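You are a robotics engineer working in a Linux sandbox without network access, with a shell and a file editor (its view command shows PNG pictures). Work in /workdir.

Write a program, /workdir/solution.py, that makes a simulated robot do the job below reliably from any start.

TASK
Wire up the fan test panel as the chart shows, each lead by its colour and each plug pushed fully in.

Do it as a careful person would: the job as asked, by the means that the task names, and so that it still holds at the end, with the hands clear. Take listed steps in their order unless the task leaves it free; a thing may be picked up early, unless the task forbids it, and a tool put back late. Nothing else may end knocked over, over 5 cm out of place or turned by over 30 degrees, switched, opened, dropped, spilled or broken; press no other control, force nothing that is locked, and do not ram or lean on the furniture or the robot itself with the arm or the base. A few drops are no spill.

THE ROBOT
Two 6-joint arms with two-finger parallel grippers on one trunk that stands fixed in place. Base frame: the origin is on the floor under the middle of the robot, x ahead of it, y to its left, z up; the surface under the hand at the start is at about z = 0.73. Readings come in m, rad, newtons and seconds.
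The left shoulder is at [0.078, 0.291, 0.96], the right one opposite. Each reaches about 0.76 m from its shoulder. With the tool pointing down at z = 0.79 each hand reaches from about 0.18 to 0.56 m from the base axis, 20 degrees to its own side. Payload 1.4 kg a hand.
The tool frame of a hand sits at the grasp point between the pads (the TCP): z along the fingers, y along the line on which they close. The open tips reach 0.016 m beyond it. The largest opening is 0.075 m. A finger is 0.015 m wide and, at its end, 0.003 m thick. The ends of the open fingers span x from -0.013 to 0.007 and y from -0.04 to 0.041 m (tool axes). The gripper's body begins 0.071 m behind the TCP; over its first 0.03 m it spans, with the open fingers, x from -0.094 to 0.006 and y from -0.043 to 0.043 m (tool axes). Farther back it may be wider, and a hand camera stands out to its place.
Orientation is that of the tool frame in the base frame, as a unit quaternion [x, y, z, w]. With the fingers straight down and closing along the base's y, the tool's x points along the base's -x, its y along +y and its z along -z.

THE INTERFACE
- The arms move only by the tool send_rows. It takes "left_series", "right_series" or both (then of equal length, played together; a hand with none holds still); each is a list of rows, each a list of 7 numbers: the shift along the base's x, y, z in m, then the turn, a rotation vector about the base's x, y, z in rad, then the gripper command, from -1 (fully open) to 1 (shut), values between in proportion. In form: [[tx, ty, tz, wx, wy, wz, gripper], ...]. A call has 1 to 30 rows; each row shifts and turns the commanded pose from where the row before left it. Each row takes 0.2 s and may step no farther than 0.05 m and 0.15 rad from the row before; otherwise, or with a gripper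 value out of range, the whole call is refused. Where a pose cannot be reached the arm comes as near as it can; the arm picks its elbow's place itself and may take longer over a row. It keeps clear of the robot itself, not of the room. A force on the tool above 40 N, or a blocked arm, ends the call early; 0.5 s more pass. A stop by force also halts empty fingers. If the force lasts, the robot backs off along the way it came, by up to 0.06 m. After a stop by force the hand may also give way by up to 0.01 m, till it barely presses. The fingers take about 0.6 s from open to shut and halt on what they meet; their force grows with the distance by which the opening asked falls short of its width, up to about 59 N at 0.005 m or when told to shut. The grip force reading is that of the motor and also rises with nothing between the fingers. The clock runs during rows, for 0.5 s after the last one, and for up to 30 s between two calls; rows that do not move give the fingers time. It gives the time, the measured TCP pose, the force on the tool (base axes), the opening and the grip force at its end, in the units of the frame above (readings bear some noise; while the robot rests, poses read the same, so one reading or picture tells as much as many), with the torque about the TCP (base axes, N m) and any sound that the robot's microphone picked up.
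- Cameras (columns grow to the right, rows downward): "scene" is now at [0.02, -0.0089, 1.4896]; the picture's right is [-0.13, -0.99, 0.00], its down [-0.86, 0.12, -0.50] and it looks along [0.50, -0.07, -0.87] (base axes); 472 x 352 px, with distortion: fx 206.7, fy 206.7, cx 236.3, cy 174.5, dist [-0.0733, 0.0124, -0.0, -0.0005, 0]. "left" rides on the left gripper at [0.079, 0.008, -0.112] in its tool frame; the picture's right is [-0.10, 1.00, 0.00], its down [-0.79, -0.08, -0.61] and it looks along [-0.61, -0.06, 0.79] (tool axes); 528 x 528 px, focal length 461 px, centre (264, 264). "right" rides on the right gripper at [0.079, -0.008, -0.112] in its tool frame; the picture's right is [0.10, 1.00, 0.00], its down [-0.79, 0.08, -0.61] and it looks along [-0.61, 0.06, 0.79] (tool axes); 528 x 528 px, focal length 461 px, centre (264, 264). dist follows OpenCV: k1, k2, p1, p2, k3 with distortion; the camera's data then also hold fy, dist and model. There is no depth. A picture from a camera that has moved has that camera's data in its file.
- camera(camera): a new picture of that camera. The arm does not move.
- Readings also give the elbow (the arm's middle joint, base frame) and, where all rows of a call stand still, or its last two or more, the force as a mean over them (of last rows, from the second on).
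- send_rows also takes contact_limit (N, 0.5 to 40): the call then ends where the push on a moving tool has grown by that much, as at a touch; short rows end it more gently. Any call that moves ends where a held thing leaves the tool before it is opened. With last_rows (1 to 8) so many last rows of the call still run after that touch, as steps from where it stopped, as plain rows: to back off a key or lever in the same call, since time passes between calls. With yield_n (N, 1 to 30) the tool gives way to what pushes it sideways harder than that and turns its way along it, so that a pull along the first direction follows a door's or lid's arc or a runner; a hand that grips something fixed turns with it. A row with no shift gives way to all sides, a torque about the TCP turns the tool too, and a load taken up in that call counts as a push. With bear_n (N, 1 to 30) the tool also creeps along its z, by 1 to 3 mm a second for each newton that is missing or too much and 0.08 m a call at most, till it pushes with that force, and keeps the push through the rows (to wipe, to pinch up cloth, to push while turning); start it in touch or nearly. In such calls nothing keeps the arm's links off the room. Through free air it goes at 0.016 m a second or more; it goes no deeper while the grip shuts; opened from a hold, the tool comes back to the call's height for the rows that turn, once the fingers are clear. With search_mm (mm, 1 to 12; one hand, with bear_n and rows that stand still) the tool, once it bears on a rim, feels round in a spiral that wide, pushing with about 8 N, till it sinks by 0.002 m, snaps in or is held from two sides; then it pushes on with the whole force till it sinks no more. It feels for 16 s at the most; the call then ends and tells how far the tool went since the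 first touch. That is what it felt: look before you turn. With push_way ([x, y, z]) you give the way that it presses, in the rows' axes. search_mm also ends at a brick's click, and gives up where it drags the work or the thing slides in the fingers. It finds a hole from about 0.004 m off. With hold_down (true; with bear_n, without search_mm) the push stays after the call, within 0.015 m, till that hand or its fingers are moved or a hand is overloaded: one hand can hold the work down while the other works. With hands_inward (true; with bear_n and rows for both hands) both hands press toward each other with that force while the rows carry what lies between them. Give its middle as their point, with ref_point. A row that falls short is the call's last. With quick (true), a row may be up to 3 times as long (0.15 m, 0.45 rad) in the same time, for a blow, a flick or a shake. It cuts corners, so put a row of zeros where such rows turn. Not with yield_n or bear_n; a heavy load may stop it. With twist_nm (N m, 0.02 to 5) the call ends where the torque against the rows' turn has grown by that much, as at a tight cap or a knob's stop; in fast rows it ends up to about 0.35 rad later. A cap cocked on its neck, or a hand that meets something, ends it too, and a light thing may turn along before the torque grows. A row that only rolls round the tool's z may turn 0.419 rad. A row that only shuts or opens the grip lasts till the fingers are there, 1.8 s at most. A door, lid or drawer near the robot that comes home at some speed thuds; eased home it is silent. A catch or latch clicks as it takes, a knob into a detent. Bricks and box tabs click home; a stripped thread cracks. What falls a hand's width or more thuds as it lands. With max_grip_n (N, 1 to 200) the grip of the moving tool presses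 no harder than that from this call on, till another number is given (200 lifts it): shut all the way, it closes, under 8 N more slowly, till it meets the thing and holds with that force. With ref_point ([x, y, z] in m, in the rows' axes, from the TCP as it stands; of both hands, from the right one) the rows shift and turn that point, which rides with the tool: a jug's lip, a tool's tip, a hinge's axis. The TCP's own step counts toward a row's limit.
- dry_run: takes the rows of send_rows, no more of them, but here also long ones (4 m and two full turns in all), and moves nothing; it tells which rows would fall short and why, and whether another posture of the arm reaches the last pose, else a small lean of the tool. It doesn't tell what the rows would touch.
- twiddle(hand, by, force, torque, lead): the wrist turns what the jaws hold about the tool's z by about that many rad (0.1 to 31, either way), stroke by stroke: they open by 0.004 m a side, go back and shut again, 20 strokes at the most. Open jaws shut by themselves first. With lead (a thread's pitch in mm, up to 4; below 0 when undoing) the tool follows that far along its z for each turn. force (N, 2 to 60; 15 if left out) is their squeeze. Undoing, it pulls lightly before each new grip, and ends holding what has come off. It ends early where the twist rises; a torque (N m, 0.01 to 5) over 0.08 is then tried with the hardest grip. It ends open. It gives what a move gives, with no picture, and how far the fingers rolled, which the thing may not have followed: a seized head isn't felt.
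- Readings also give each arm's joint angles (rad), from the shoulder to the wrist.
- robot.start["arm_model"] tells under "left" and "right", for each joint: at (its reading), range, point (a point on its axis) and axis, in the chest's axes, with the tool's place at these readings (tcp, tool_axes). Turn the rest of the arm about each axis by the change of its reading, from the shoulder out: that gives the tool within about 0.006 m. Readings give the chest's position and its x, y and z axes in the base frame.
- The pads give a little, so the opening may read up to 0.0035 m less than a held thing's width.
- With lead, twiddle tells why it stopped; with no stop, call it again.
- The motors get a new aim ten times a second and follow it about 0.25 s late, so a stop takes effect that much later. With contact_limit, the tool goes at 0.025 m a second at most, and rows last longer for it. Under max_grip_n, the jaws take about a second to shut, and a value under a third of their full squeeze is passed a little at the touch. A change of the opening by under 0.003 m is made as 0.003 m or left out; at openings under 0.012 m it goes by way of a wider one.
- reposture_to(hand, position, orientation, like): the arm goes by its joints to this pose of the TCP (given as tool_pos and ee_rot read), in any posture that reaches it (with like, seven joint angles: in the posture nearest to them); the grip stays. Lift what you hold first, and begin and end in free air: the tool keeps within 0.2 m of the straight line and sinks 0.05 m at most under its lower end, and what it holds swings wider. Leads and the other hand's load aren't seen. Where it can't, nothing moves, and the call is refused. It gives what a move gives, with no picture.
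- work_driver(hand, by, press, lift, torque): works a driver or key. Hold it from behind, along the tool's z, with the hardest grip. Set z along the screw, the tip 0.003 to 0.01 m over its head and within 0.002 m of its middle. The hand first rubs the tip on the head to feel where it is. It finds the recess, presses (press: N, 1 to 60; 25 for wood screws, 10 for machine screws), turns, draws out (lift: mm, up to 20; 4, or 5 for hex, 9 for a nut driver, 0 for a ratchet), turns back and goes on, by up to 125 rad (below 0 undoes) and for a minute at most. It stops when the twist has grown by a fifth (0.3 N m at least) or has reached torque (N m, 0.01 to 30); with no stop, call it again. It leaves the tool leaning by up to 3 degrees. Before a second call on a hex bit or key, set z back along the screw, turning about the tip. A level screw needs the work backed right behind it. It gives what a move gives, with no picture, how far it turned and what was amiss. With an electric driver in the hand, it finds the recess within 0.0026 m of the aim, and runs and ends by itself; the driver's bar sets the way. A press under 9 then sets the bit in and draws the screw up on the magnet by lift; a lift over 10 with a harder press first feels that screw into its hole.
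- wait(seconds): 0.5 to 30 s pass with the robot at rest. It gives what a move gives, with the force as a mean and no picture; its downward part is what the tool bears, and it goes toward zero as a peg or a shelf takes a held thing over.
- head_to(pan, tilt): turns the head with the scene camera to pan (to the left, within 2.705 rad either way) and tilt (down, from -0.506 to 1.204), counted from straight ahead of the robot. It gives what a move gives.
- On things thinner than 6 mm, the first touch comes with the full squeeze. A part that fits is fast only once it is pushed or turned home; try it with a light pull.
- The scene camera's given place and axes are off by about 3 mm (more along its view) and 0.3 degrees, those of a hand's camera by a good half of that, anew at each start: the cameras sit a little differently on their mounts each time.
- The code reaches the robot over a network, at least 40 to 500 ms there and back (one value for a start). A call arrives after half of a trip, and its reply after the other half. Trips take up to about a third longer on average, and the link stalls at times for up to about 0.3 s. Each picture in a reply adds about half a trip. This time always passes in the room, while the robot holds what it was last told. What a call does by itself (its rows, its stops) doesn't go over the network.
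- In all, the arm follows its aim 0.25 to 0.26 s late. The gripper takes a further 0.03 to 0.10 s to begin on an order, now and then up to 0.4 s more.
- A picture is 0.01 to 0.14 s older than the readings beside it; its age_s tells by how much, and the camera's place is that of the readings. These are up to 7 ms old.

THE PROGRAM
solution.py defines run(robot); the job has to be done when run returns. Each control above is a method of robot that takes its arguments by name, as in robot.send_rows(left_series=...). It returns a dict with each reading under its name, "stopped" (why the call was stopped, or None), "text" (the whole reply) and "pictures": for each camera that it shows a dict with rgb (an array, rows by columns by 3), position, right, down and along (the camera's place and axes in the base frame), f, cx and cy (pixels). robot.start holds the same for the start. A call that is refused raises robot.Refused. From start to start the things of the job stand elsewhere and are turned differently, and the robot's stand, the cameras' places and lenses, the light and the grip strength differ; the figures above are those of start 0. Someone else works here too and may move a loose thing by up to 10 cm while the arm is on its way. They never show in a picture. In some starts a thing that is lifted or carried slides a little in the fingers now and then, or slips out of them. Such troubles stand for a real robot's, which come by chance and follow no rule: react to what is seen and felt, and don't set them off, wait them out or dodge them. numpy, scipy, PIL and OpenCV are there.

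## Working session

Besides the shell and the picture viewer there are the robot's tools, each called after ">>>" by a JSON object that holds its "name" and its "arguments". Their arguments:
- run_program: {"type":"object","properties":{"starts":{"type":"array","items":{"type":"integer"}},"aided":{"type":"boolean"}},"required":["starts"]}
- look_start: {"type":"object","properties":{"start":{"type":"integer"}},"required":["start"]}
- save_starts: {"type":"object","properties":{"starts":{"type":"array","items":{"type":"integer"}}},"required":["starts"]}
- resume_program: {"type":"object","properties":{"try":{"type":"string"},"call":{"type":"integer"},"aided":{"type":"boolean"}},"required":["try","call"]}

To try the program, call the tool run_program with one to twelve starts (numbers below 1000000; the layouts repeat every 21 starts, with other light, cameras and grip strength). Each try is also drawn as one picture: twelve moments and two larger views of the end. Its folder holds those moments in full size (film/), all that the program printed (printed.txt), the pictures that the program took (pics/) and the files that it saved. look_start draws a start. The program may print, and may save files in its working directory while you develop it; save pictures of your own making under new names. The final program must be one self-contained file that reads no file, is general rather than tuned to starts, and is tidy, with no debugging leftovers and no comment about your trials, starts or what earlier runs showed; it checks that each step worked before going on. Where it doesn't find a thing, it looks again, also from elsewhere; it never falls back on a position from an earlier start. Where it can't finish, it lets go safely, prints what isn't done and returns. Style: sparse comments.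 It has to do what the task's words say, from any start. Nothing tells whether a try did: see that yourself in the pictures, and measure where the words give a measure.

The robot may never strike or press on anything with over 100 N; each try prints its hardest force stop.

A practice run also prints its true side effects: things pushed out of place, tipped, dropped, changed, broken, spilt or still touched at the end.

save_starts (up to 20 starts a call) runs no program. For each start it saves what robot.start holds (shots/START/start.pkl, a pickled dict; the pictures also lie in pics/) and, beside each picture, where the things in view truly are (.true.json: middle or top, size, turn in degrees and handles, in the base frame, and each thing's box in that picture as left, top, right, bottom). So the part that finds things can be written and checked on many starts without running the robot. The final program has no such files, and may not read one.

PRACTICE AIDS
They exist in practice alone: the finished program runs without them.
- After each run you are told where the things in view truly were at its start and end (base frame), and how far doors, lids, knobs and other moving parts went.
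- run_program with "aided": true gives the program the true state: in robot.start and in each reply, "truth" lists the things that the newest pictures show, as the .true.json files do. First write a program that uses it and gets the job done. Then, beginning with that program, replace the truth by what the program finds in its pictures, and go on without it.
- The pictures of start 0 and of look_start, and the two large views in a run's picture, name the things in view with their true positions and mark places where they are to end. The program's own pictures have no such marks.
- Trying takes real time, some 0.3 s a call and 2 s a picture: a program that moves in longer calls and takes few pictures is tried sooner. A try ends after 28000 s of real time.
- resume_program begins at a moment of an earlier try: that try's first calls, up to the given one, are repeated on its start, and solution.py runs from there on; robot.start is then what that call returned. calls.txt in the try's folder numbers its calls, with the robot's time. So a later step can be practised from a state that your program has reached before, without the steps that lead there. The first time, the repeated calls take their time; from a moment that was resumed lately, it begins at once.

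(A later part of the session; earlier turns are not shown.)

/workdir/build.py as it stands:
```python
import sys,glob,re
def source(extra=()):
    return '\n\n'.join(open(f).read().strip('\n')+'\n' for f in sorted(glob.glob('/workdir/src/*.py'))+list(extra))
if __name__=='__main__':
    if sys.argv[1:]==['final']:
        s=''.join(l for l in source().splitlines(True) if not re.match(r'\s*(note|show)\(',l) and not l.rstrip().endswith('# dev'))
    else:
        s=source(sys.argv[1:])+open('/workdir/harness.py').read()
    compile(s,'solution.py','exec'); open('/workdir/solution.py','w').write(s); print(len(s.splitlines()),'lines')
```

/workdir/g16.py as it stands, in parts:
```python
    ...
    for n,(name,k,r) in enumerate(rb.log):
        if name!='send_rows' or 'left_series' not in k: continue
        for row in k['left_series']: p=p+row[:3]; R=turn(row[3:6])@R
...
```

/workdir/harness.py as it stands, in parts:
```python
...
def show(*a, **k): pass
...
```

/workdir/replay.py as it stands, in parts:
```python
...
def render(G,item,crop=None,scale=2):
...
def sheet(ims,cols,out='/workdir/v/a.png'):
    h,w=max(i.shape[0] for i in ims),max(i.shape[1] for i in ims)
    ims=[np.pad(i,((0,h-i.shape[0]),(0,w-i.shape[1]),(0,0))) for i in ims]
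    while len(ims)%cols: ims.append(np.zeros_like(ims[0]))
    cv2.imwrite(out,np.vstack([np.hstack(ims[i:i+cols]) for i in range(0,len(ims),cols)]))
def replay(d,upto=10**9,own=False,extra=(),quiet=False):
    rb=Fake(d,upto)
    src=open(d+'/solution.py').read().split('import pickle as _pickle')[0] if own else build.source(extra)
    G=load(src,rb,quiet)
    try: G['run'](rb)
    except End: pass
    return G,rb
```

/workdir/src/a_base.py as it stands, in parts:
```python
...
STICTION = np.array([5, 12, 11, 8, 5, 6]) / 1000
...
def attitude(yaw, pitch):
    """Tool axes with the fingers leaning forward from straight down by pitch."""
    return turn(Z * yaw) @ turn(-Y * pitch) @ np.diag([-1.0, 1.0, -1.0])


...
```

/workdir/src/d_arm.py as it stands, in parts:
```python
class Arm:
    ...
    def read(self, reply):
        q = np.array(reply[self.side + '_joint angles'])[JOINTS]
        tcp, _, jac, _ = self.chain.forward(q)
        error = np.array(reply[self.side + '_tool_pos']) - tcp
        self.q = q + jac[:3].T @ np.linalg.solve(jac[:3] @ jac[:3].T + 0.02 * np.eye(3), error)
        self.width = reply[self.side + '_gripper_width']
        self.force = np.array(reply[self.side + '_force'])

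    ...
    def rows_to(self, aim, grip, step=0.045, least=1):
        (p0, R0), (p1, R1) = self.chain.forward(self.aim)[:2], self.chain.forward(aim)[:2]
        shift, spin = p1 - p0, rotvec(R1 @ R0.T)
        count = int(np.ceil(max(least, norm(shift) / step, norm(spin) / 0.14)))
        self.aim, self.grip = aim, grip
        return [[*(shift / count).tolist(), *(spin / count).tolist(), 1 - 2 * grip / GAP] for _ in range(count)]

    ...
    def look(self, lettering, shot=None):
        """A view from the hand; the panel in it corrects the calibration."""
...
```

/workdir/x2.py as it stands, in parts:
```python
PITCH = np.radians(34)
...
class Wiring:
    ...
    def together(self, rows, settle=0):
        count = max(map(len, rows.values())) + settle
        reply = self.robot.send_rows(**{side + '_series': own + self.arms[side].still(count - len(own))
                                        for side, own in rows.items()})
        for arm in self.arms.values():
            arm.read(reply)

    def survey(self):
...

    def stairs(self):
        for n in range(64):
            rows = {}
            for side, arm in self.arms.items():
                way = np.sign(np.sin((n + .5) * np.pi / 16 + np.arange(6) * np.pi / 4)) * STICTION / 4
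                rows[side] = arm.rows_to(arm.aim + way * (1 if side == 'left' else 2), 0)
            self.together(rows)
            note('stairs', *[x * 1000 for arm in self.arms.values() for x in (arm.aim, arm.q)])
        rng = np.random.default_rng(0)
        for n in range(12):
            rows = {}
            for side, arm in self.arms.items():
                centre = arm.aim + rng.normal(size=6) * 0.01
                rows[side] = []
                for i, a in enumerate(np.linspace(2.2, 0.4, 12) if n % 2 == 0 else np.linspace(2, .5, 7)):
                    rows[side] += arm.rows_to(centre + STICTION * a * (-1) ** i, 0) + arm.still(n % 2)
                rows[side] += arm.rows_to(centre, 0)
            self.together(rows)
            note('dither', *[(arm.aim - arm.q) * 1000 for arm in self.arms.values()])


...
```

```bash
cd /workdir; for s in 2 10; do grep -v '^   #.* $' runs/006_start$s/notes.txt | tail -n +12 | cut -c1-200; echo; done
```

```text
plug 1.000 [-93.52 219.41   6.39] -4.408
down [-0.83  0.91  0.75] [-0.9  1.   6.6]
left look [ 0.31  1.06  0.37  0.02 -0.05  0.09] at [-122.21  223.37   17.91]
width 11.900 own [-18.07  -0.    26.4 ] [-0.83 -0.    0.56]
left look [ 0.1  -0.06  0.03 -0.01 -0.05  0.03] at [-121.09  223.15   57.69]
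held 1.000 [-17.91   0.01  26.48] [-0.83  0.    0.55] doubt [0.65 0.08 0.28 5.02 7.62] tip [-77.53 219.87  46.02] [ 1.   -0.07  0.01]
left look [ 0.57  1.9   0.14 -0.04  0.07 -0.02] at [-59.29 193.12  54.59]
held 1.000 [-17.97  -0.08  26.22] [-0.83 -0.    0.55] doubt [0.65 0.09 0.28 5.65 7.81] tip [-15.88 192.67  42.48] [ 1.   -0.01 -0.  ]
near tip [-15.89  -2.33   0.28] [-0.55 -0.14] F [-4.1  2.3  0.3] lag [ -0.42  12.35 -10.7    5.34   3.91   2.87]
left look [ 0.06 -0.7   0.36 -0.    0.04 -0.1 ] at [-45.41 193.56  55.55]
held 1.000 [-17.96  -0.1   26.22] [-0.84 -0.    0.55] doubt [0.65 0.08 0.28 5.11 7.67] tip [ -1.97 193.24  43.65] [ 1.   -0.01  0.01]
align tip [-1.97 -1.76  1.45] [-0.42  0.33] F [-4.6  0.5  0.3] lag [ -6.24  11.17 -13.65  13.95   1.29  -1.81]
align tip [-1.83  0.7   3.22] [-0.16  0.08] F [-3.5  1.2 -1.4] lag [-4.65 -6.33 -5.94 -2.54  7.65 -0.31]
align tip [-1.64  1.22  3.76] [0.04 0.18] F [-1.1  0.2  0.4] lag [-4.86 12.43 -6.22 -2.57  3.74 -2.33]
align tip [-2.57  0.75  1.63] [-0.07 -0.11] F [-1.9 -0.2  0.5] lag [-4.76 13.03 -6.37 -2.64 -3.83 -2.32]
force 1.500 tip [0.07 0.61 2.6 ] [-0.12  0.27] F [-6.2  0.4  0.6] lag [ -4.98   7.45  -9.6  -31.64   4.33  -0.29]
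force 3 tip [0.49 0.86 2.92] [-0.07  0.39] F [-4.7  0.3  1.4] lag [ -7.26   4.46 -17.53 -64.     8.39  -0.23]
force 5 tip [2.17 0.75 1.31] [-0.02  0.38] F [-8.7  1.  -0.2] lag [ -10.3    -8.19  -19.15 -109.72   14.44   -0.16]
left look [-1.04 -0.33 -0.33 -0.01  0.15 -0.05] at [-41.44 195.14  54.79]
held 1.000 [-17.97  -0.08  26.15] [-0.84 -0.    0.54] doubt [0.65 0.08 0.28 5.16 7.66] tip [  1.97 195.23  42.98] [1.   0.   0.01]
left look [ 0.73  0.33 -0.15  0.01  0.01  0.02] at [-43.96 195.43  53.58]
held 1.000 [-18.    -0.08  26.16] [-0.84 -0.    0.54] doubt [0.65 0.08 0.28 5.07 7.64] tip [ -0.59 195.38  41.52] [ 1. -0.  0.]
align tip [-0.59  0.38 -0.68] [-0.09  0.1 ] F [-1.4  0.2  2. ] lag [-8.49 10.84 -4.25 -2.62 -4.07 -6.97]
align tip [-1.04  3.35 -0.68] [0.26 0.06] F [-0.2  0.1 -2.2] lag [-5.99 -6.35 -6.45 -4.46  5.05 -6.54]
align tip [-0.88  3.12 -0.78] [-0.03  0.01] F [ 1.  -1.1 -1.3] lag [-3.77 -6.23 -7.   -2.86  0.06 -2.59]
align tip [-1.08  2.22 -0.75] [-0.12  0.04] F [ 1.3 -0.3 -1. ] lag [ -5.46  -6.25  -7.01  -2.86 -10.45  -2.56]
force 1.500 tip [1.17 0.95 0.47] [-0.24  0.48] F [ 2.5 -1.7 -2.4] lag [ -6.11  -9.63 -13.69 -28.47   2.77  -2.59]
force 3 tip [1.81 0.7  0.83] [-0.27  0.62] F [ 1.7 -1.4 -2.5] lag [ -7.18 -12.59 -21.92 -58.88  12.2   -2.6 ]
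force 5 tip [2.31 0.8  0.99] [-0.25  0.66] F [-7.1  0.  -2.6] lag [  -9.75  -18.04  -30.63 -104.31   20.25   -2.52]
left look [-0.94 -0.45  0.   -0.    0.05 -0.04] at [-41.26 195.49  54.55]
held 0.957 [-17.95  -0.08  26.15] [-0.84 -0.    0.54] doubt [0.65 0.09 0.28 5.31 7.58] tip [  2.17 195.18  42.91] [ 1.   -0.    0.01]
force 7 tip [4.08 0.36 0.65] [-0.03  0.75] F [-12.2   3.   -2.6] lag [  -2.73  -11.63  -44.62 -137.9    28.28    2.57]
force 9 tip [ 6.63 -0.09  1.26] [-0.06  1.19] F [-11.    0.6  -2.1] lag [  -7.93  -14.99  -59.46 -172.73   31.63    3.63]
force 12 tip [9.93 0.07 1.6 ] [0.16 1.45] F [-19.1   3.1  -0.4] lag [ -13.18  -21.78  -76.59 -233.54   40.54    0.48]
   #46 send_rows t=58.0 stopped in row 1 (left hand): the arm was blocked; the commanded pose is now the measured one
force 15 tip [8.35 1.8  0.39] [0.19 0.39] F [-0.4  0.  -3.2] lag [0. 0. 0. 0. 0. 0.]
   #47 send_rows t=60.2 stopped in row 4 (left hand): the arm was blocked; the commanded pose is now the measured one
force 18 tip [11.21  1.77  0.55] [0.2  0.58] F [-0.2 -0.5 -4.6] lag [0. 0. 0. 0. 0. 0.]
   #48 send_rows t=62.6 stopped in row 5 (left hand): the arm was blocked; the commanded pose is now the measured one
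force 21 tip [12.71  1.89  0.44] [0.14 0.88] F [-0.8  1.1 -4.6] lag [0. 0. 0. 0. 0. 0.]
   #49 send_rows t=65.0 stopped in row 6 (left hand): the force on the tool passed its limit at 40 N (the readings are from after the stop); the commanded pose is now the measured one
force 24 tip [12.57  1.9   0.35] [0.03 0.42] F [-1.2  0.1 -4.1] lag [0. 0. 0. 0. 0. 0.]
   #50 send_rows t=67.5 stopped in row 7 (left hand): the force on the tool passed its limit at 40 N (the readings are from after the stop); the commanded pose is now the measured one
force 28 tip [12.91  2.03  0.88] [0.29 1.17] F [ 1.5 -1.3 -5.2] lag [0. 0. 0. 0. 0. 0.]
   #51 send_rows t=69.9 stopped in row 7 (left hand): the force on the tool passed its limit at 40 N (the readings are from after the stop); the commanded pose is now the measured one
force 32 tip [12.92  2.04  1.51] [0.36 2.49] F [ 1.5 -0.4 -5. ] lag [0. 0. 0. 0. 0. 0.]
left look [ 0.17 -1.8   0.32  0.02 -0.03 -0.18] at [-29.74 195.07  53.28]
held 0.920 [-18.28   0.31  25.51] [-0.85  0.01  0.52] doubt [0.65 0.09 0.28 3.77 7.99] tip [ 13.96 195.6   44.19] [1.   0.02 0.07]
relaxed tip [13.22 -0.1   1.35] [0.17 2.71] F [ 0.1 -1.4  2.6] lag [-1.14  4.6  -4.85  1.84 -1.59 -0.88]
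left look [-0.14  0.15 -0.23  0.   -0.   -0.03] at [-29.74 195.1   53.21]
held 1.000 [-17.86  -0.11  26.43] [-0.83 -0.    0.55] doubt [0.65 0.09 0.28 5.06 7.51] tip [ 14.19 194.97  42.75] [1.   0.   0.04]
left look [ 0.21 -0.44  0.29 -0.   -0.01 -0.03] at [-22.86 193.67  56.12]
left look [ 0.31  1.32  0.46 -0.   -0.08  0.11] at [-34.71 195.26  98.64]
left look [ 1.23 -1.48  1.   -0.01  0.03 -0.08] at [-42.28 255.58 120.54]

plug 1.000 [-47.49 215.23   7.12] 35.816
down [ 2.04 -1.18  2.54] [-2.2  1.   7.3]
left look None at [-68.45 198.07  18.55]
width 12.000 own [-15.76   0.    25.63] [-0.82  0.    0.57]
left look [ 0.4   0.13  0.33 -0.08 -0.18 -0.1 ] at [-64.43 198.14  58.73]
held 1.000 [-15.71  -0.01  25.47] [-0.83 -0.    0.55] doubt [0.64 0.08 0.29 4.68 7.73] tip [-30.83 222.24  46.78] [0.81 0.58 0.01]
left look [-0.3   0.42 -0.21  0.03 -0.06 -0.16] at [-56.89 197.4   55.82]
held 1.000 [-15.78  -0.11  25.24] [-0.84 -0.01  0.55] doubt [0.64 0.08 0.29 3.87 7.83] tip [-15.8  197.24  43.58] [ 1.   -0.    0.01]
near tip [-15.8    2.24   1.38] [-0.28  0.37] F [ 0.9 -1.  -0.1] lag [ -0.76  -6.86  10.35 -14.13  -0.72  -0.66]
left look [-0.19  0.54 -0.76 -0.04  0.05 -0.06] at [-44.67 195.25  54.37]
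held 1.000 [-15.8   -0.03  25.17] [-0.84 -0.    0.55] doubt [0.64 0.08 0.29 3.85 7.73] tip [ -3.76 195.36  41.71] [ 1.  0. -0.]
align tip [-3.76  0.36 -0.49] [ 0.09 -0.26] F [-3.6  0.4  0.6] lag [  0.89  10.81 -12.58   5.61   2.75   3.26]
align tip [-3.35 -1.8   1.26] [-0.08 -0.2 ] F [-1.9  0.7 -2.6] lag [ -2.89 -10.02  -8.98  -0.62   0.12   1.75]
align tip [-3.05  0.29  1.32] [ 0.23 -0.16] F [-1.9 -0.2 -2.2] lag [ -1.72 -10.32  -8.41  -1.2    8.72   1.64]
force 1.500 tip [ 1.23 -0.    4.02] [0.31 0.82] F [-2.1  0.5 -1. ] lag [ -2.87 -13.71 -15.11 -22.23   7.72   1.64]
force 3 tip [1.55 1.08 4.14] [0.44 0.83] F [-3.7  0.  -3.2] lag [ -1.31 -17.34 -23.1  -57.15  12.27   1.71]
force 5 tip [2.11 1.45 4.6 ] [0.5  0.96] F [-6.5 -0.8 -4.5] lag [  -1.34  -21.78  -34.32 -102.57   16.23    1.67]
left look [-1.48 -1.38 -0.78 -0.02  0.19 -0.11] at [-39.85 195.79  57.3 ]
held 0.963 [-15.8   -0.04  25.08] [-0.84 -0.    0.54] doubt [0.64 0.08 0.29 3.87 7.82] tip [  1.22 196.2   45.46] [1.   0.01 0.02]
left look [ 0.8   1.71 -0.15  0.04 -0.    0.14] at [-43.29 199.4   53.55]
held 1.000 [-15.77  -0.17  25.27] [-0.84 -0.01  0.55] doubt [0.64 0.08 0.29 4.09 7.86] tip [ -2.3  199.4   40.87] [ 1.   -0.   -0.01]
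align tip [-2.3   4.4  -1.33] [-0.04 -0.31] F [-3.5  0.2  1.6] lag [ -3.9   16.35 -15.27  -3.49  -3.44  -4.72]
align tip [-2.17  2.28 -2.29] [-0.24 -0.42] F [-3.6 -0.2  1. ] lag [ -6.25  12.37 -12.77  -3.23  -9.51  -6.41]
align tip [-1.62  2.26 -2.29] [-0.58 -0.44] F [-0.2 -0.4 -3. ] lag [ -3.4  -11.03 -10.6   -3.78  -2.87  -0.3 ]
align tip [-0.86  2.75 -1.31] [-0.5  -0.29] F [-2.6  0.2 -3.6] lag [ -1.97 -13.55  -9.97  -3.36  -2.63  -0.38]
align tip [ 0.21  2.16 -0.19] [-0.44 -0.16] F [ 2.1 -0.6 -4.2] lag [ -3.76 -15.44  -6.28  -5.69  -9.3   -2.34]
force 1.500 tip [ 0.59  2.51 -0.14] [-0.51 -0.16] F [-5.   0.3 -1.9] lag [ -2.01 -19.77 -13.73 -41.3   -2.29  -0.37]
force 3 tip [1.09 2.44 0.28] [-0.52 -0.04] F [-0.9 -0.1 -3.2] lag [ -2.14 -23.06 -22.3  -75.02   2.22  -0.28]
force 5 tip [1.57 2.69 0.51] [-0.47  0.04] F [-8.   0.6 -3.7] lag [  -3.46  -28.42  -32.57 -122.02    4.05   -0.29]
left look [-0.94  0.07  0.01 -0.05  0.06 -0.03] at [-39.74 198.5   54.79]
held 1.000 [-15.78  -0.07  25.22] [-0.84 -0.    0.55] doubt [0.64 0.08 0.29 4.68 7.85] tip [  1.29 198.18  42.4 ] [ 1.   -0.01  0.  ]
left look [ 0.81  0.04 -0.01 -0.02 -0.01 -0.04] at [-41.19 195.67  50.21]
held 1.000 [-15.83  -0.05  25.19] [-0.84 -0.    0.55] doubt [0.65 0.08 0.29 3.87 7.74] tip [ -0.19 195.75  37.7 ] [ 1.  0. -0.]
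align tip [-0.19  0.75 -4.5 ] [ 0.06 -0.07] F [-6.1  1.1  2.4] lag [ -0.41   6.12  -2.41 -13.39   5.13  -2.8 ]
align tip [-0.97 -0.89 -4.75] [-0.15 -0.11] F [-0.6 -0.4 -2.6] lag [ -2.78 -13.45  -4.9  -12.04  -4.28  -3.27]
align tip [ 1.    0.22 -1.53] [-0.17  0.33] F [-0.4 -1.  -2. ] lag [  0.19 -13.81  -3.38 -12.26   9.11   0.73]
force 1.500 tip [ 2.17 -0.11 -0.71] [-0.06  0.65] F [-1.7 -0.5 -0.6] lag [ -2.73 -17.37 -11.83 -42.85   8.02  -1.27]
force 3 tip [3.91 0.15 0.54] [0.1  1.02] F [-0.7 -0.5 -4. ] lag [ -1.58 -20.4  -19.5  -72.82  12.87  -3.25]
force 5 tip [ 4.17 -0.44  0.7 ] [-0.06  1.06] F [-4.1  0.4 -3.3] lag [  -4.89  -25.75  -29.6  -119.79   14.71   -1.24]
left look [-0.54  0.45 -0.18 -0.04  0.04  0.01] at [-37.21 195.03  54.23]
held 0.962 [-15.84  -0.03  25.17] [-0.84 -0.    0.54] doubt [0.65 0.08 0.29 3.89 7.74] tip [  4.02 194.98  42.54] [ 1.   -0.    0.02]
force 7 tip [5.44 0.19 0.48] [0.01 0.99] F [-11.1   1.7  -1. ] lag [  -3.17  -11.78  -53.5  -134.6    14.83    0.32]
force 9 tip [6.36 0.32 0.8 ] [0.16 0.64] F [-15.2   1.6  -1.5] lag [  -4.16  -15.8   -59.52 -193.75   18.5    -2.35]
force 12 tip [9.69 0.56 1.76] [0.17 1.03] F [-16.5   0.9  -3. ] lag [  -5.2   -25.32  -72.49 -260.1    23.22   -0.76]
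force 15 tip [12.26  0.64  2.44] [0.23 1.41] F [-22.8   2.1  -0.7] lag [  -7.67  -27.1   -99.9  -317.6    26.98   -2.02]
   #56 send_rows t=66.9 stopped in row 1 (left hand): the arm was blocked; the commanded pose is now the measured one
force 18 tip [ 9.11 -0.37  0.22] [-0.06 -0.12] F [ 0.3 -0.3 -3.9] lag [0. 0. 0. 0. 0. 0.]
   #57 send_rows t=69.2 stopped in row 5 (left hand): the arm was blocked; the commanded pose is now the measured one
force 21 tip [ 9.35 -0.38  0.27] [-0.06  0.11] F [ 0.2  0.5 -4.3] lag [0. 0. 0. 0. 0. 0.]
   #58 send_rows t=71.8 stopped in row 6 (left hand): the arm was blocked; the commanded pose is now the measured one
force 24 tip [13.82 -0.33  0.66] [0.15 1.33] F [-0.3 -2.  -3.3] lag [0. 0. 0. 0. 0. 0.]
   #59 send_rows t=74.3 stopped in row 7 (left hand): the force on the tool passed its limit at 40 N (the readings are from after the stop); the commanded pose is now the measured one
force 28 tip [14.1  -0.55  0.99] [0.01 1.26] F [-1.7 -0.6 -5.6] lag [0. 0. 0. 0. 0. 0.]
   #60 send_rows t=76.9 stopped in row 8 (left hand): the force on the tool passed its limit at 40 N (the readings are from after the stop); the commanded pose is now the measured one
force 32 tip [14.17 -0.34  1.37] [-0.02  2.03] F [ 0.5 -1.2 -3.9] lag [0. 0. 0. 0. 0. 0.]
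left look [ 0.63 -0.37  0.65  0.02 -0.07 -0.06] at [-26.24 195.1   53.77]
held 0.964 [-16.31   0.19  24.35] [-0.86  0.    0.52] doubt [0.64 0.08 0.29 3.92 7.83] tip [ 15.08 195.32  44.23] [1.   0.01 0.07]
relaxed tip [15.27 -0.33  1.49] [0.   2.42] F [-2.  -0.1  5.8] lag [-1.87  5.71 -6.41  8.88 -3.26 -1.08]
left look [-0.38 -0.34 -0.05  0.02 -0.01 -0.05] at [-26.28 195.1   53.53]
held 0.966 [-16.35   0.24  24.31] [-0.86  0.01  0.52] doubt [0.64 0.08 0.29 3.7  7.82] tip [ 15.1  195.4   44.26] [1.   0.01 0.08]
left look [ 0.46  0.38 -0.47  0.02 -0.01  0.03] at [-26.24 195.18  53.57]
left look [ 0.76  1.84  1.17 -0.03 -0.16  0.15] at [-37.2  197.38  96.28]
left look [ 0.59  0.14 -0.55 -0.09  0.01  0.01] at [-47.75 257.97 115.96]
```

```bash
cd /workdir; grep dither runs/006_start0/notes.txt; grep stairs runs/006_start0/notes.txt | tr -d '[]' | cut -d' ' -f2- > /tmp/st.txt; python3 -c "
import numpy as np
np.set_printoptions(suppress=True,linewidth=200,precision=1)
d=np.loadtxt('/tmp/st.txt')
print(np.c_[d[:,:6]-d[:,6:12],d[:,12:18]-d[:,18:]])
"
```

```text
dither [ 0.23  2.06 -3.62 -1.45  2.09  4.  ] [ 2.89 -1.46 -1.53  1.66  2.14  5.48]
dither [ 1.58  2.46 -1.04 -1.55  1.75  0.81] [ 3.08 -0.62 -1.29  0.85  2.84  3.93]
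dither [ 2.24  2.88 -4.95 -0.21  1.95 -1.96] [ 2.25 -0.45 -3.16  4.29  3.33  7.39]
dither [-0.11 -1.63 -0.47 -4.46  1.71  1.1 ] [ 4.53 -0.01 -2.83 -0.16  3.51  4.06]
dither [ 2.37  2.66 -4.88 -1.32  1.45 -1.24] [ 0.77 -0.23 -1.23  0.96  2.5   6.28]
dither [ 3.21  1.97 -2.91 -0.51  4.13  0.03] [ 2.92  1.15 -1.72  4.    2.02  4.36]
dither [ 4.92  0.68 -2.   -2.25  2.19  0.49] [ 2.79  0.05 -2.05  2.55  0.51  3.39]
dither [ 1.06  0.43 -2.82 -1.19  3.67 -1.63] [ 3.65 -1.87  1.49  0.72  5.56  5.54]
dither [ 0.5   2.52 -5.28  2.39  4.79  2.27] [ 1.52 -2.16  2.72 -1.28  2.79  6.92]
dither [-0.55 -2.26 -2.87 -1.74  1.84 -0.7 ] [ 3.62 -6.46 -1.56  1.55  2.13  4.62]
dither [ 2.85  2.01 -2.57 -5.28  2.69 -1.44] [-0.23  2.96 -0.88  0.56  2.99  5.21]
dither [ 1.54  1.41 -0.53 -5.79  2.67  0.07] [ 4.15 -0.53  0.39 -0.06  4.28  5.13]
[[ -0.1  12.4   1.9  -4.    7.3  -4.2  -2.1  10.9   2.    7.3   0.5  -7.1]
 [  1.1  10.2   3.7  -1.9   6.1  -5.7  -1.2   6.7   5.1   1.5  -1.8  -5.2]
 [  1.1  10.6   2.4   2.3   5.   -0.2   0.8  10.2   7.7   5.3  -2.9  -4. ]
 [  1.9  11.1   3.7   2.2   3.9  -1.7   2.6   9.2   7.8   7.1  -5.1  -5.1]
 [  0.4  10.6   1.3   2.3   2.1  -3.1   5.   11.5   2.    3.4  -5.5  -1.1]
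 [  2.2   6.5   2.3   0.5   1.5  -1.8   5.    7.9   6.6  -3.3  -4.8  -4.1]
 [  2.4   9.2   3.1  -0.1  -0.2  -4.2   6.7  11.1   6.3  -1.5  -4.   -4. ]
 [  4.3   9.3   2.2   0.4   4.3  -4.6   7.1  11.5   0.6   3.2  -2.9  -3.1]
 [  6.9   7.8  -0.9  -2.    3.3  -6.2   6.1   9.9  -5.    1.4  -5.6  -5.1]
 [  6.4  10.9  -3.4   1.2   2.   -0.7   5.4   8.9  -9.5  -3.4  -9.1  -4.1]
 [  7.   11.   -6.   -0.8   1.   -2.2   6.2  11.4 -12.3  -3.1  -6.7  -4. ]
 [  7.7   7.5  -7.5  -3.2  -0.9  -3.5   6.6  11.  -14.5   0.   -4.1  -1. ]
 [  7.6   4.8  -8.3  -3.3  -0.6  -2.2   4.2   5.   -9.5  -1.3  -8.7  -0. ]
 [  8.5   2.1  -8.5  -4.3   1.9  -0.7   7.5  -1.4  -6.5  -4.9  -2.5   3. ]
 [  7.   -1.1 -10.9  -2.4  -1.    0.8   8.1  -6.3 -10.   -3.6  -1.    6. ]
 [  7.7  -3.2  -7.6  -3.9  -0.9   2.5   5.8 -11.6  -7.4  -2.4  -3.6   9.1]
 [  5.4  -6.9  -6.4  -5.8  -1.2   2.8   3.9 -15.7  -7.3  -6.   -0.5   4.9]
 [  5.6  -9.8  -7.6  -5.1   0.3   4.3   2.6 -15.6  -8.   -4.9   1.5   6. ]
 [  3.6 -12.2  -9.9  -7.    1.    5.9   2.2 -10.9  -6.9   0.4   2.4   6.9]
 [  2.8 -12.5 -10.3  -5.    3.    7.2  -0.3 -12.3  -9.8  -4.    2.8   9. ]
 [  4.9 -13.4  -7.7  -2.8   4.    6.8  -1.  -11.3 -11.9  -0.5   3.4   5. ]
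 [  3.  -14.5 -10.1  -0.9   5.1   4.3  -3.2 -14.9  -7.4   1.7   5.8   9. ]
 [ -0.  -13.3  -9.3   0.8   6.2   5.9  -4.  -17.9  -8.8   6.    7.4   6.9]
 [  0.9 -11.5  -8.7   3.1   7.5   7.4   0.1 -16.1  -5.6   3.2  10.1   7.9]
 [ -0.5 -11.4  -6.1   5.    5.8   8.8  -2.1 -13.2  -0.8   8.8   6.5   5.9]
 [ -1.5 -10.2  -3.4   6.9   6.9  10.4  -3.  -15.5   4.9  12.8   7.7   7. ]
 [ -2.5 -13.1  -1.    9.2   4.5   6.8  -2.2 -12.3   5.7  12.9  10.5   8.9]
 [ -1.9 -10.8   0.6  11.    7.    8.5  -3.2 -12.5   1.3  17.3   6.4  10. ]
 [ -1.8  -6.7  -5.9  12.4   8.5   7.   -3.   -7.2   4.2  10.5   8.    5.1]
 [ -1.8  -4.2  -1.9   4.6   5.1   5.3  -1.3  -1.4   5.7   9.3  10.4   2. ]
 [ -0.9  -1.1  -0.    7.9   6.2   3.9  -3.2   4.9   2.8  11.2   6.5  -1. ]
 [ -2.6   2.2   2.3   6.5   3.6   2.3  -4.9   9.6   5.2   9.2   4.7  -4. ]
 [ -1.5   4.9   3.3   6.7   2.5   0.8  -2.6   8.7   8.8   5.6   2.2  -3. ]
 [ -0.2   7.5   4.1   1.9   1.2   1.3  -3.6   9.5   6.8   8.   -0.5  -1. ]
 [  0.1  11.1   0.8   4.4  -0.5  -2.1   2.5  11.4   5.6   7.9   1.2  -1. ]
 [  3.9  12.   -0.7   5.6   2.   -1.5   1.1  11.9   3.6   9.1  -3.4  -2. ]
 [  1.   13.6  -1.6   3.6  -0.3  -3.2   2.7  10.4   2.9   5.1  -5.5  -5.1]
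 [  4.6  11.8   1.    2.1   3.3  -1.7   4.1   8.3   7.    0.9  -5.3  -1. ]
 [  2.4   7.9   1.3   1.8  -0.2  -3.1   6.3   6.8  10.3  -1.1  -0.7  -0. ]
 [  2.7   9.7   1.1   0.2  -1.8  -4.6   5.9  12.7   1.3   1.6  -4.2  -3. ]
 [  4.   12.3  -2.4  -1.2  -1.1  -4.    6.7  12.3  -3.4  -1.1  -3.9  -1. ]
 [  4.8   9.2  -4.2  -3.8  -2.2  -5.6   6.    8.6  -8.8  -4.8  -6.3  -6. ]
 [  5.6  11.   -7.4  -3.1  -1.3  -2.1   7.5  12.  -14.3  -0.2  -3.4  -4.1]
 [  6.6  12.  -10.4  -5.2  -2.4  -3.7   8.5  12.3 -15.3  -0.3  -2.1  -3.1]
 [  6.9   7.8 -10.6  -6.3  -1.7  -3.2   8.    5.1  -9.7  -2.9  -3.    2. ]
 [  7.8   5.6  -6.1  -7.3   0.2  -1.7   4.1   0.5  -9.9  -3.1  -4.9   4.9]
 [  7.2   1.4  -6.3  -9.1  -1.1  -0.2   6.4  -5.4 -11.7  -3.6  -3.2   8.1]
 [  6.9  -1.3  -8.2  -6.3  -2.6   1.4   7.6 -10.9 -10.9  -2.3  -2.2   7. ]
 [  5.   -3.9  -7.9  -7.7  -1.1   0.8   5.1 -12.3 -11.8  -2.8   0.4   7.9]
 [  4.3  -5.9 -10.   -6.4   0.    2.4   2.9 -11.6 -13.2  -0.3   1.7   8. ]
 [  2.8  -9.6  -8.3  -8.6   1.4   3.8   1.5 -15.4  -6.6  -4.3   1.8   6.1]
 [  2.  -10.9  -9.8  -8.5   2.5   7.3   1.7 -16.1  -7.9  -8.2   4.8   9. ]
 [  3.9 -13.2  -8.6  -6.8   4.    6.8  -0.3 -15.   -6.2  -2.1   5.1  12. ]
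 [  2.9 -10.5 -10.2  -0.9   5.1   4.3  -3.  -12.2 -11.8   1.9   4.7   8. ]
 [  2.1 -14.6 -10.3   0.5   6.2   5.9  -2.5 -16.6  -5.2   1.1   7.2   7. ]
 [  1.4 -12.2 -11.8   3.3   7.3   7.4  -0.1 -15.8  -6.5   3.2  10.2   7.9]
 [  0.5 -12.9  -9.    5.1   8.8   8.8  -1.7 -14.4  -1.2   7.    6.3   6. ]
 [ -1.5 -13.6  -6.3   7.3   3.    5.3  -1.6 -10.9   3.1  12.3   8.9  11. ]
 [ -2.3 -12.5  -3.8   9.2   4.4   6.8  -0.8 -10.9   3.1  14.7  11.8   9.9]
 [ -3.2  -8.7  -1.3  11.    5.5   8.3  -2.7 -11.1   4.4  15.    7.   11.9]
 [ -2.2  -6.6  -3.   11.1   6.6   6.9  -2.8  -6.5   5.4   5.8   8.    5. ]
 [ -1.6  -3.1  -0.5  10.4   5.    5.3  -0.8  -0.5   5.7   5.9  11.1   1.9]
 [ -3.5  -0.3   2.3   8.5   2.6   3.8  -3.6   5.2   4.7   6.4   6.7   0.8]
 [ -4.1   2.8   4.4   6.4   3.4   2.4  -3.8  10.3   7.9   6.1   6.6  -1.9]]
```

```bash
cd /workdir; cat > r2.py <<'E'
from replay import *
ims=[]
for d in ('runs/006_start2','runs/006_start10'):
    G,rb=replay(d,own=True,quiet=True)
    S=G['shown']
    ims+=[render(G,s,(64,100,464,500),2) for s in S[-3:]]
    keys=set()
    for n,(name,k,r) in enumerate(rb.log):
        if name=='send_rows':
            extra=[l for l in r['text'].splitlines() if not l.startswith(('left','right','time','chest','head'))]
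            if extra: print(n+1,len(k.get('left_series',[])),extra)
            keys|=set(r)
    print(keys)
sheet(ims,3)
E
python3 r2.py
```

```text
46 1 ['stops so far: 1', 'stopped in row 1 (left hand): the arm was blocked; the commanded pose is now the measured one']
47 4 ['heard: snap', 'stops so far: 2', 'stopped in row 4 (left hand): the arm was blocked; the commanded pose is now the measured one']
48 5 ['stops so far: 3', 'stopped in row 5 (left hand): the arm was blocked; the commanded pose is now the measured one']
49 6 ['stops so far: 4, the hardest at 40 N', 'stopped in row 6 (left hand): the force on the tool passed its limit at 40 N (the readings are from after the stop); the commanded pose is now the measured one']
50 7 ['stops so far: 5, the hardest at 40 N', 'stopped in row 7 (left hand): the force on the tool passed its limit at 40 N (the readings are from after the stop); the commanded pose is now the measured one']
51 7 ['stops so far: 6, the hardest at 40 N', 'stopped in row 7 (left hand): the force on the tool passed its limit at 40 N (the readings are from after the stop); the commanded pose is now the measured one']
53 1 ['stops so far: 6, the hardest at 40 N']
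55 1 ['stops so far: 6, the hardest at 40 N']
57 3 ['stops so far: 6, the hardest at 40 N']
59 8 ['stops so far: 6, the hardest at 40 N']
{'left_elbow', 'left_mean force', 'right_finger_force', "right joints allow a turn about the tool's z of", 'chest axes', 'right_gripper_width', 'right_mean force', 'stopped', 'left_ee_rot', 'right_joint angles', 'truth', 'text', 'left_force', 'stopped in row 7 (left hand)', 'left_gripper_width', 'right_force', 'stopped in row 4 (left hand)', 'pictures', 'stopped in row 1 (left hand)', 'stopped in row 5 (left hand)', 'stops so far', 'right_tool_pos', 'left_ft_torque', 'chest position', "left joints allow a turn about the tool's z of", 'left_joint angles', 'right_ft_torque', 'right_ee_rot', 'head pan, tilt', 'right_elbow', 'time', 'left_tool_pos', 'heard', 'left_finger_force', 'stopped in row 6 (left hand)'}
56 1 ['stops so far: 1', 'stopped in row 1 (left hand): the arm was blocked; the commanded pose is now the measured one']
57 5 ['stops so far: 2', 'stopped in row 5 (left hand): the arm was blocked; the commanded pose is now the measured one']
58 6 ['heard: snap', 'stops so far: 3', 'stopped in row 6 (left hand): the arm was blocked; the commanded pose is now the measured one']
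59 7 ['stops so far: 4, the hardest at 40 N', 'stopped in row 7 (left hand): the force on the tool passed its limit at 40 N (the readings are from after the stop); the commanded pose is now the measured one']
60 8 ['stops so far: 5, the hardest at 40 N', 'stopped in row 8 (left hand): the force on the tool passed its limit at 40 N (the readings are from after the stop); the commanded pose is now the measured one']
62 1 ['stops so far: 5, the hardest at 40 N']
64 1 ['stops so far: 5, the hardest at 40 N']
66 3 ['stops so far: 5, the hardest at 40 N']
68 8 ['stops so far: 5, the hardest at 40 N']
{'left_elbow', 'stopped in row 8 (left hand)', 'left_mean force', 'right_finger_force', "right joints allow a turn about the tool's z of", 'chest axes', 'right_gripper_width', 'right_mean force', 'stopped', 'left_ee_rot', 'right_joint angles', 'truth', 'text', 'left_force', 'stopped in row 7 (left hand)', 'left_gripper_width', 'right_force', 'pictures', 'stopped in row 1 (left hand)', 'stopped in row 5 (left hand)', 'stops so far', 'right_tool_pos', 'left_ft_torque', 'chest position', "left joints allow a turn about the tool's z of", 'left_joint angles', 'right_ft_torque', 'right_ee_rot', 'head pan, tilt', 'right_elbow', 'time', 'left_tool_pos', 'heard', 'left_finger_force', 'stopped in row 6 (left hand)'}
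```

View /workdir/v/a.png

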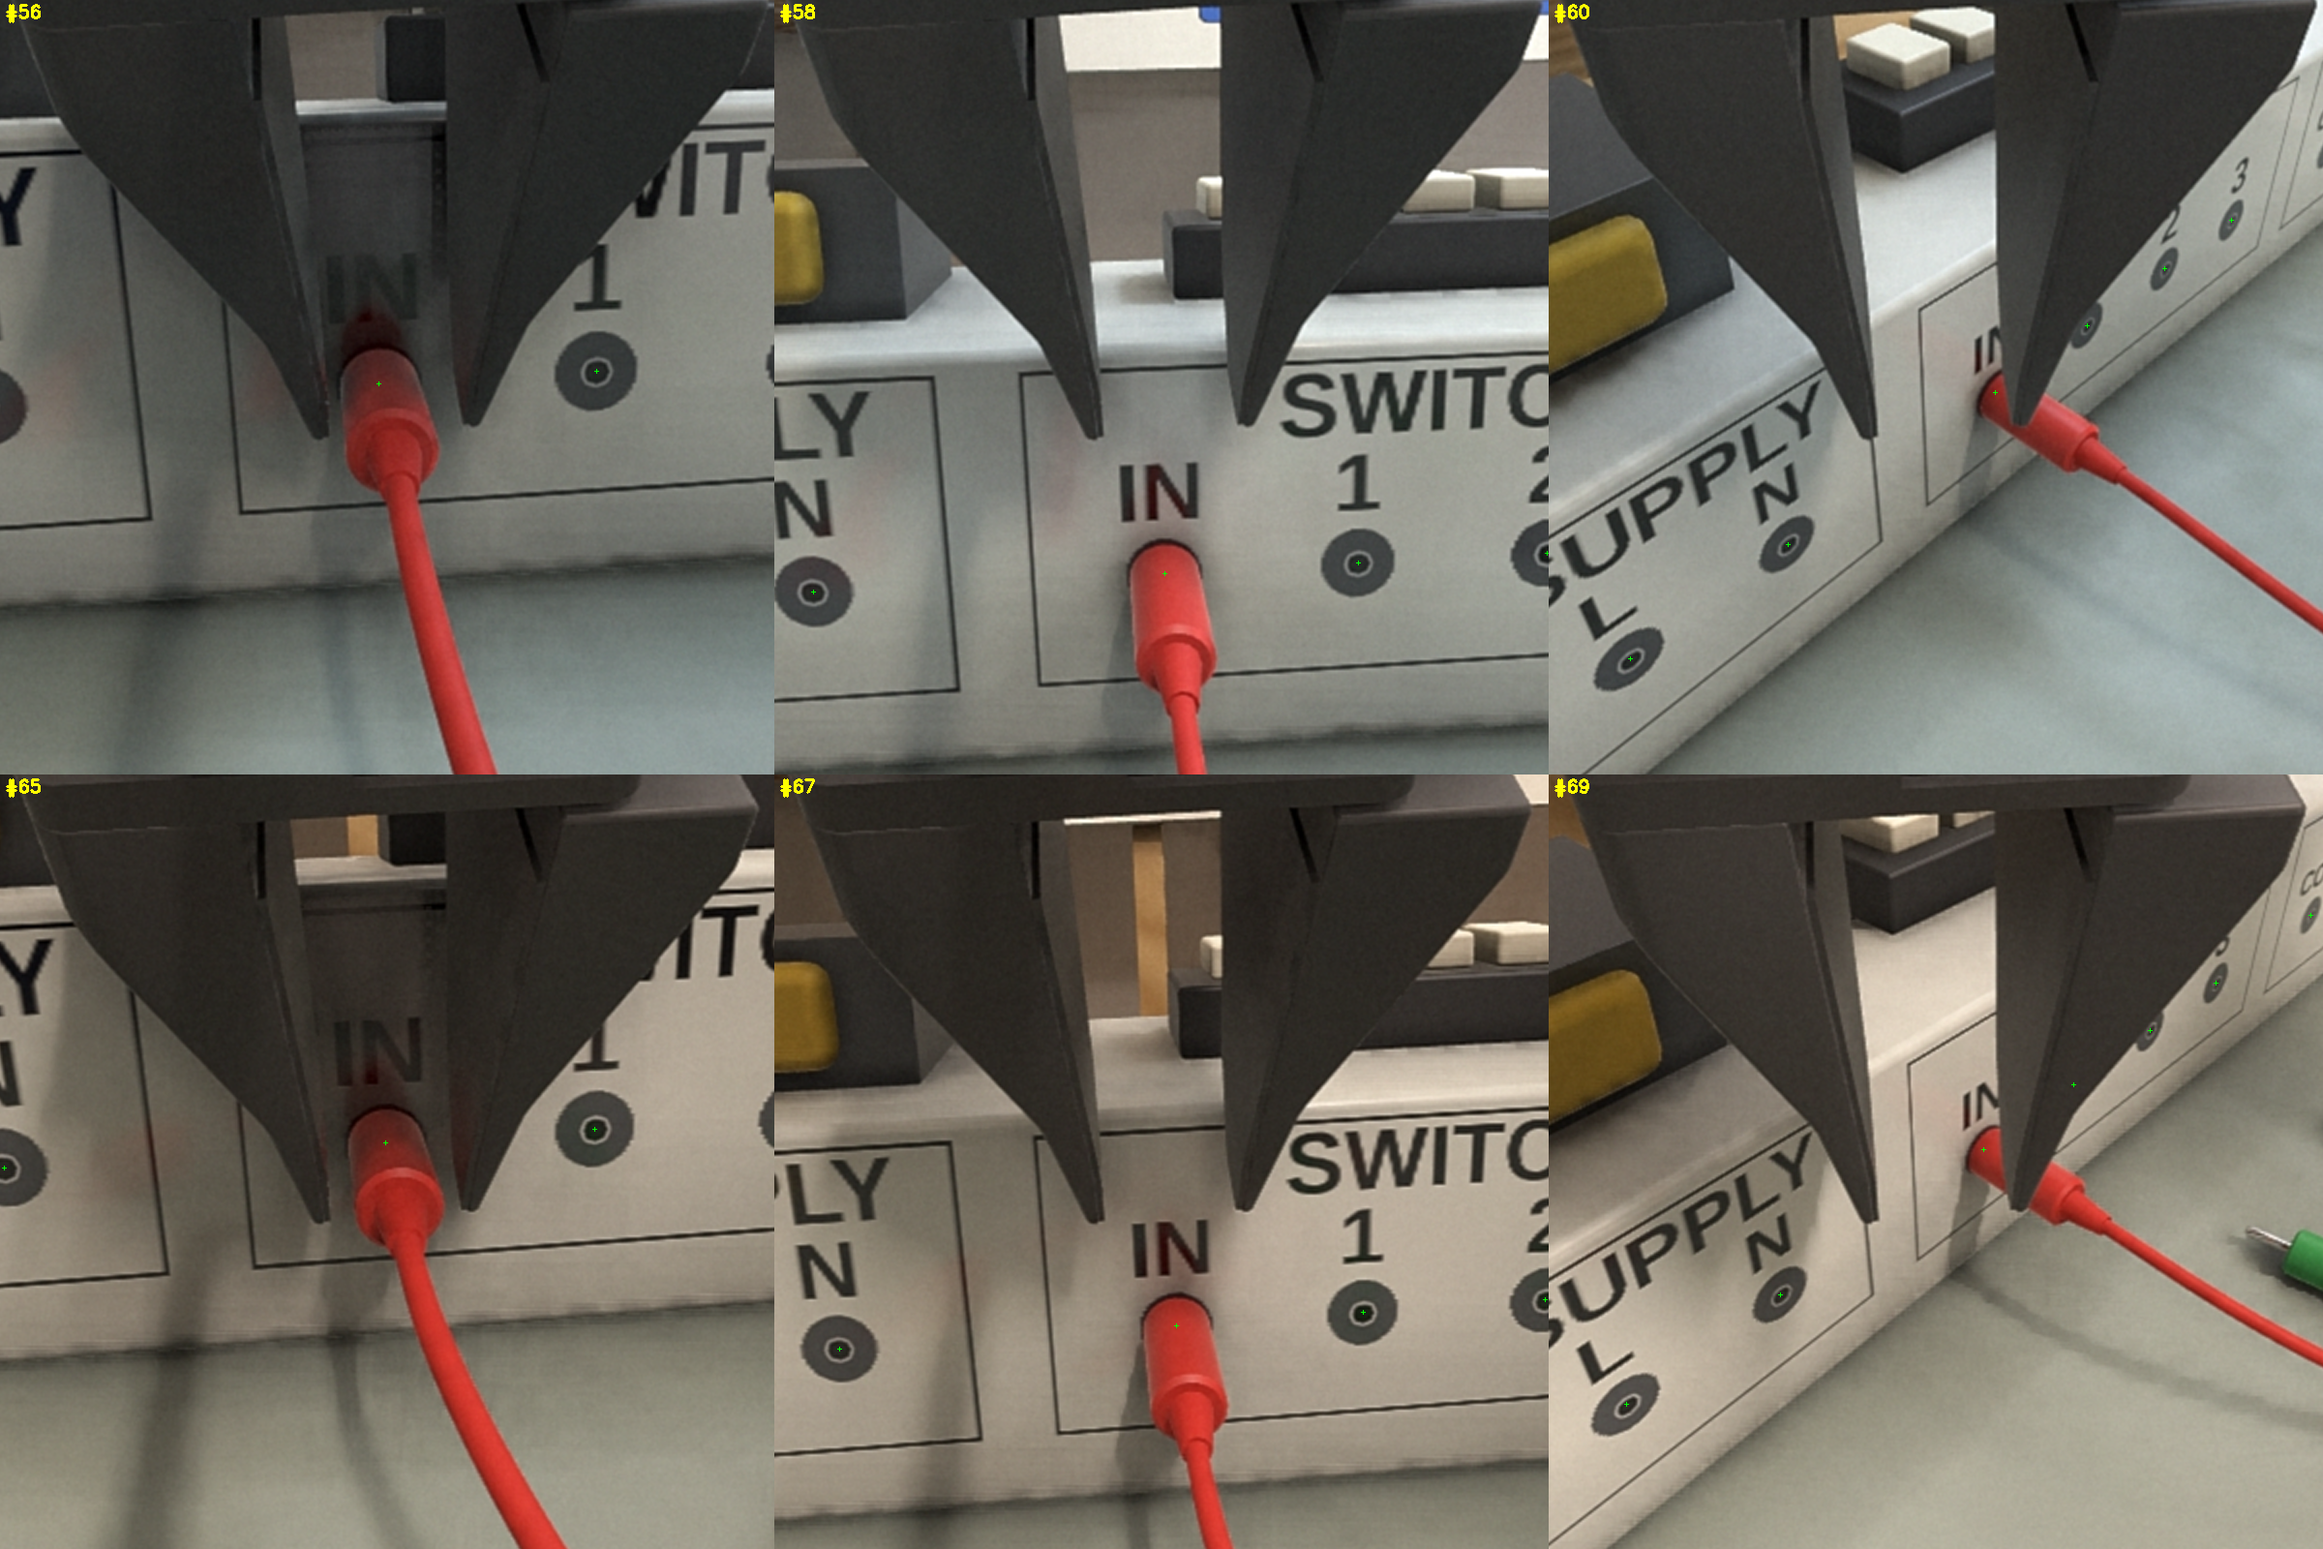

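View /workdir/runs/006_start2/film.png

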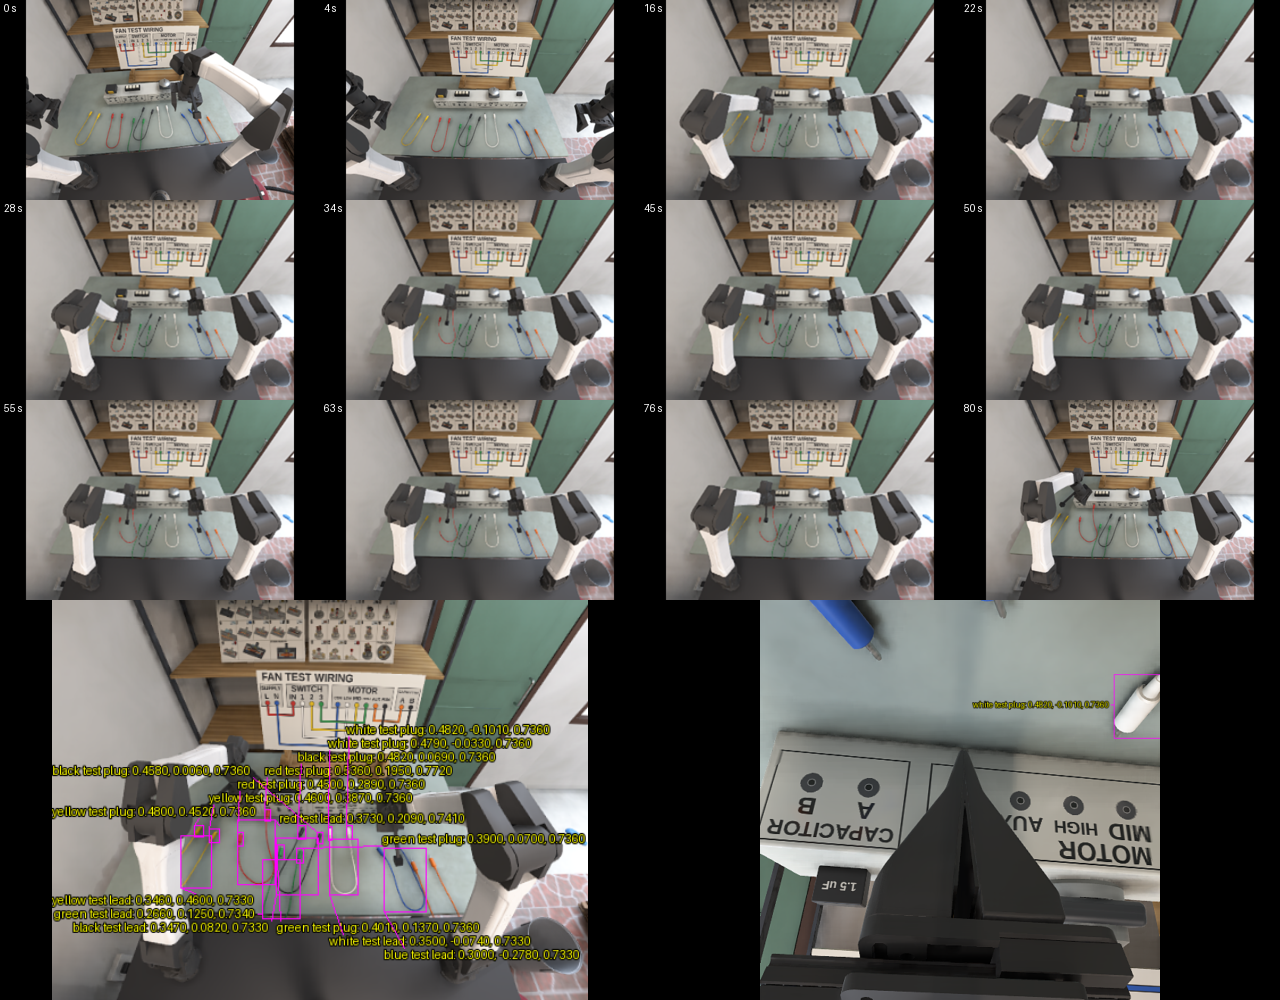

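```bash
cd /workdir; python3 - <<'E'
s=open('x2.py').read()
a=s.index("    def stairs(self):")
s=s[:a]+'''    def stairs(self):
        self.together({side: arm.rows((np.array([-0.05, 0.13 if side == 'left' else -0.16, 0.055]), attitude(0, PITCH)), grip=0.02) for side, arm in self.arms.items()}, settle=2)
        for n in range(44):
            rows = {}
            for side, arm in self.arms.items():
                way = np.sign(np.sin((n + .5) * np.pi / np.array([8, 10, 9, 7, 6, 11]) + np.arange(6) * np.pi / 4)) * STICTION / 2
                rows[side] = arm.rows_to(arm.aim + way if n % 6 < 5 else arm.q, 0.02)
            self.together(rows)
            for arm in self.arms.values():
                view = arm.look(self.lettering)
                show(view, tag=(arm.side, arm.q, arm.aim))


def run(robot):
    job = Wiring(robot)
    job.survey()
    job.stairs()
'''
open('x3.py','w').write(s)
E
python3 build.py x3.py
```

```text
965 lines
```

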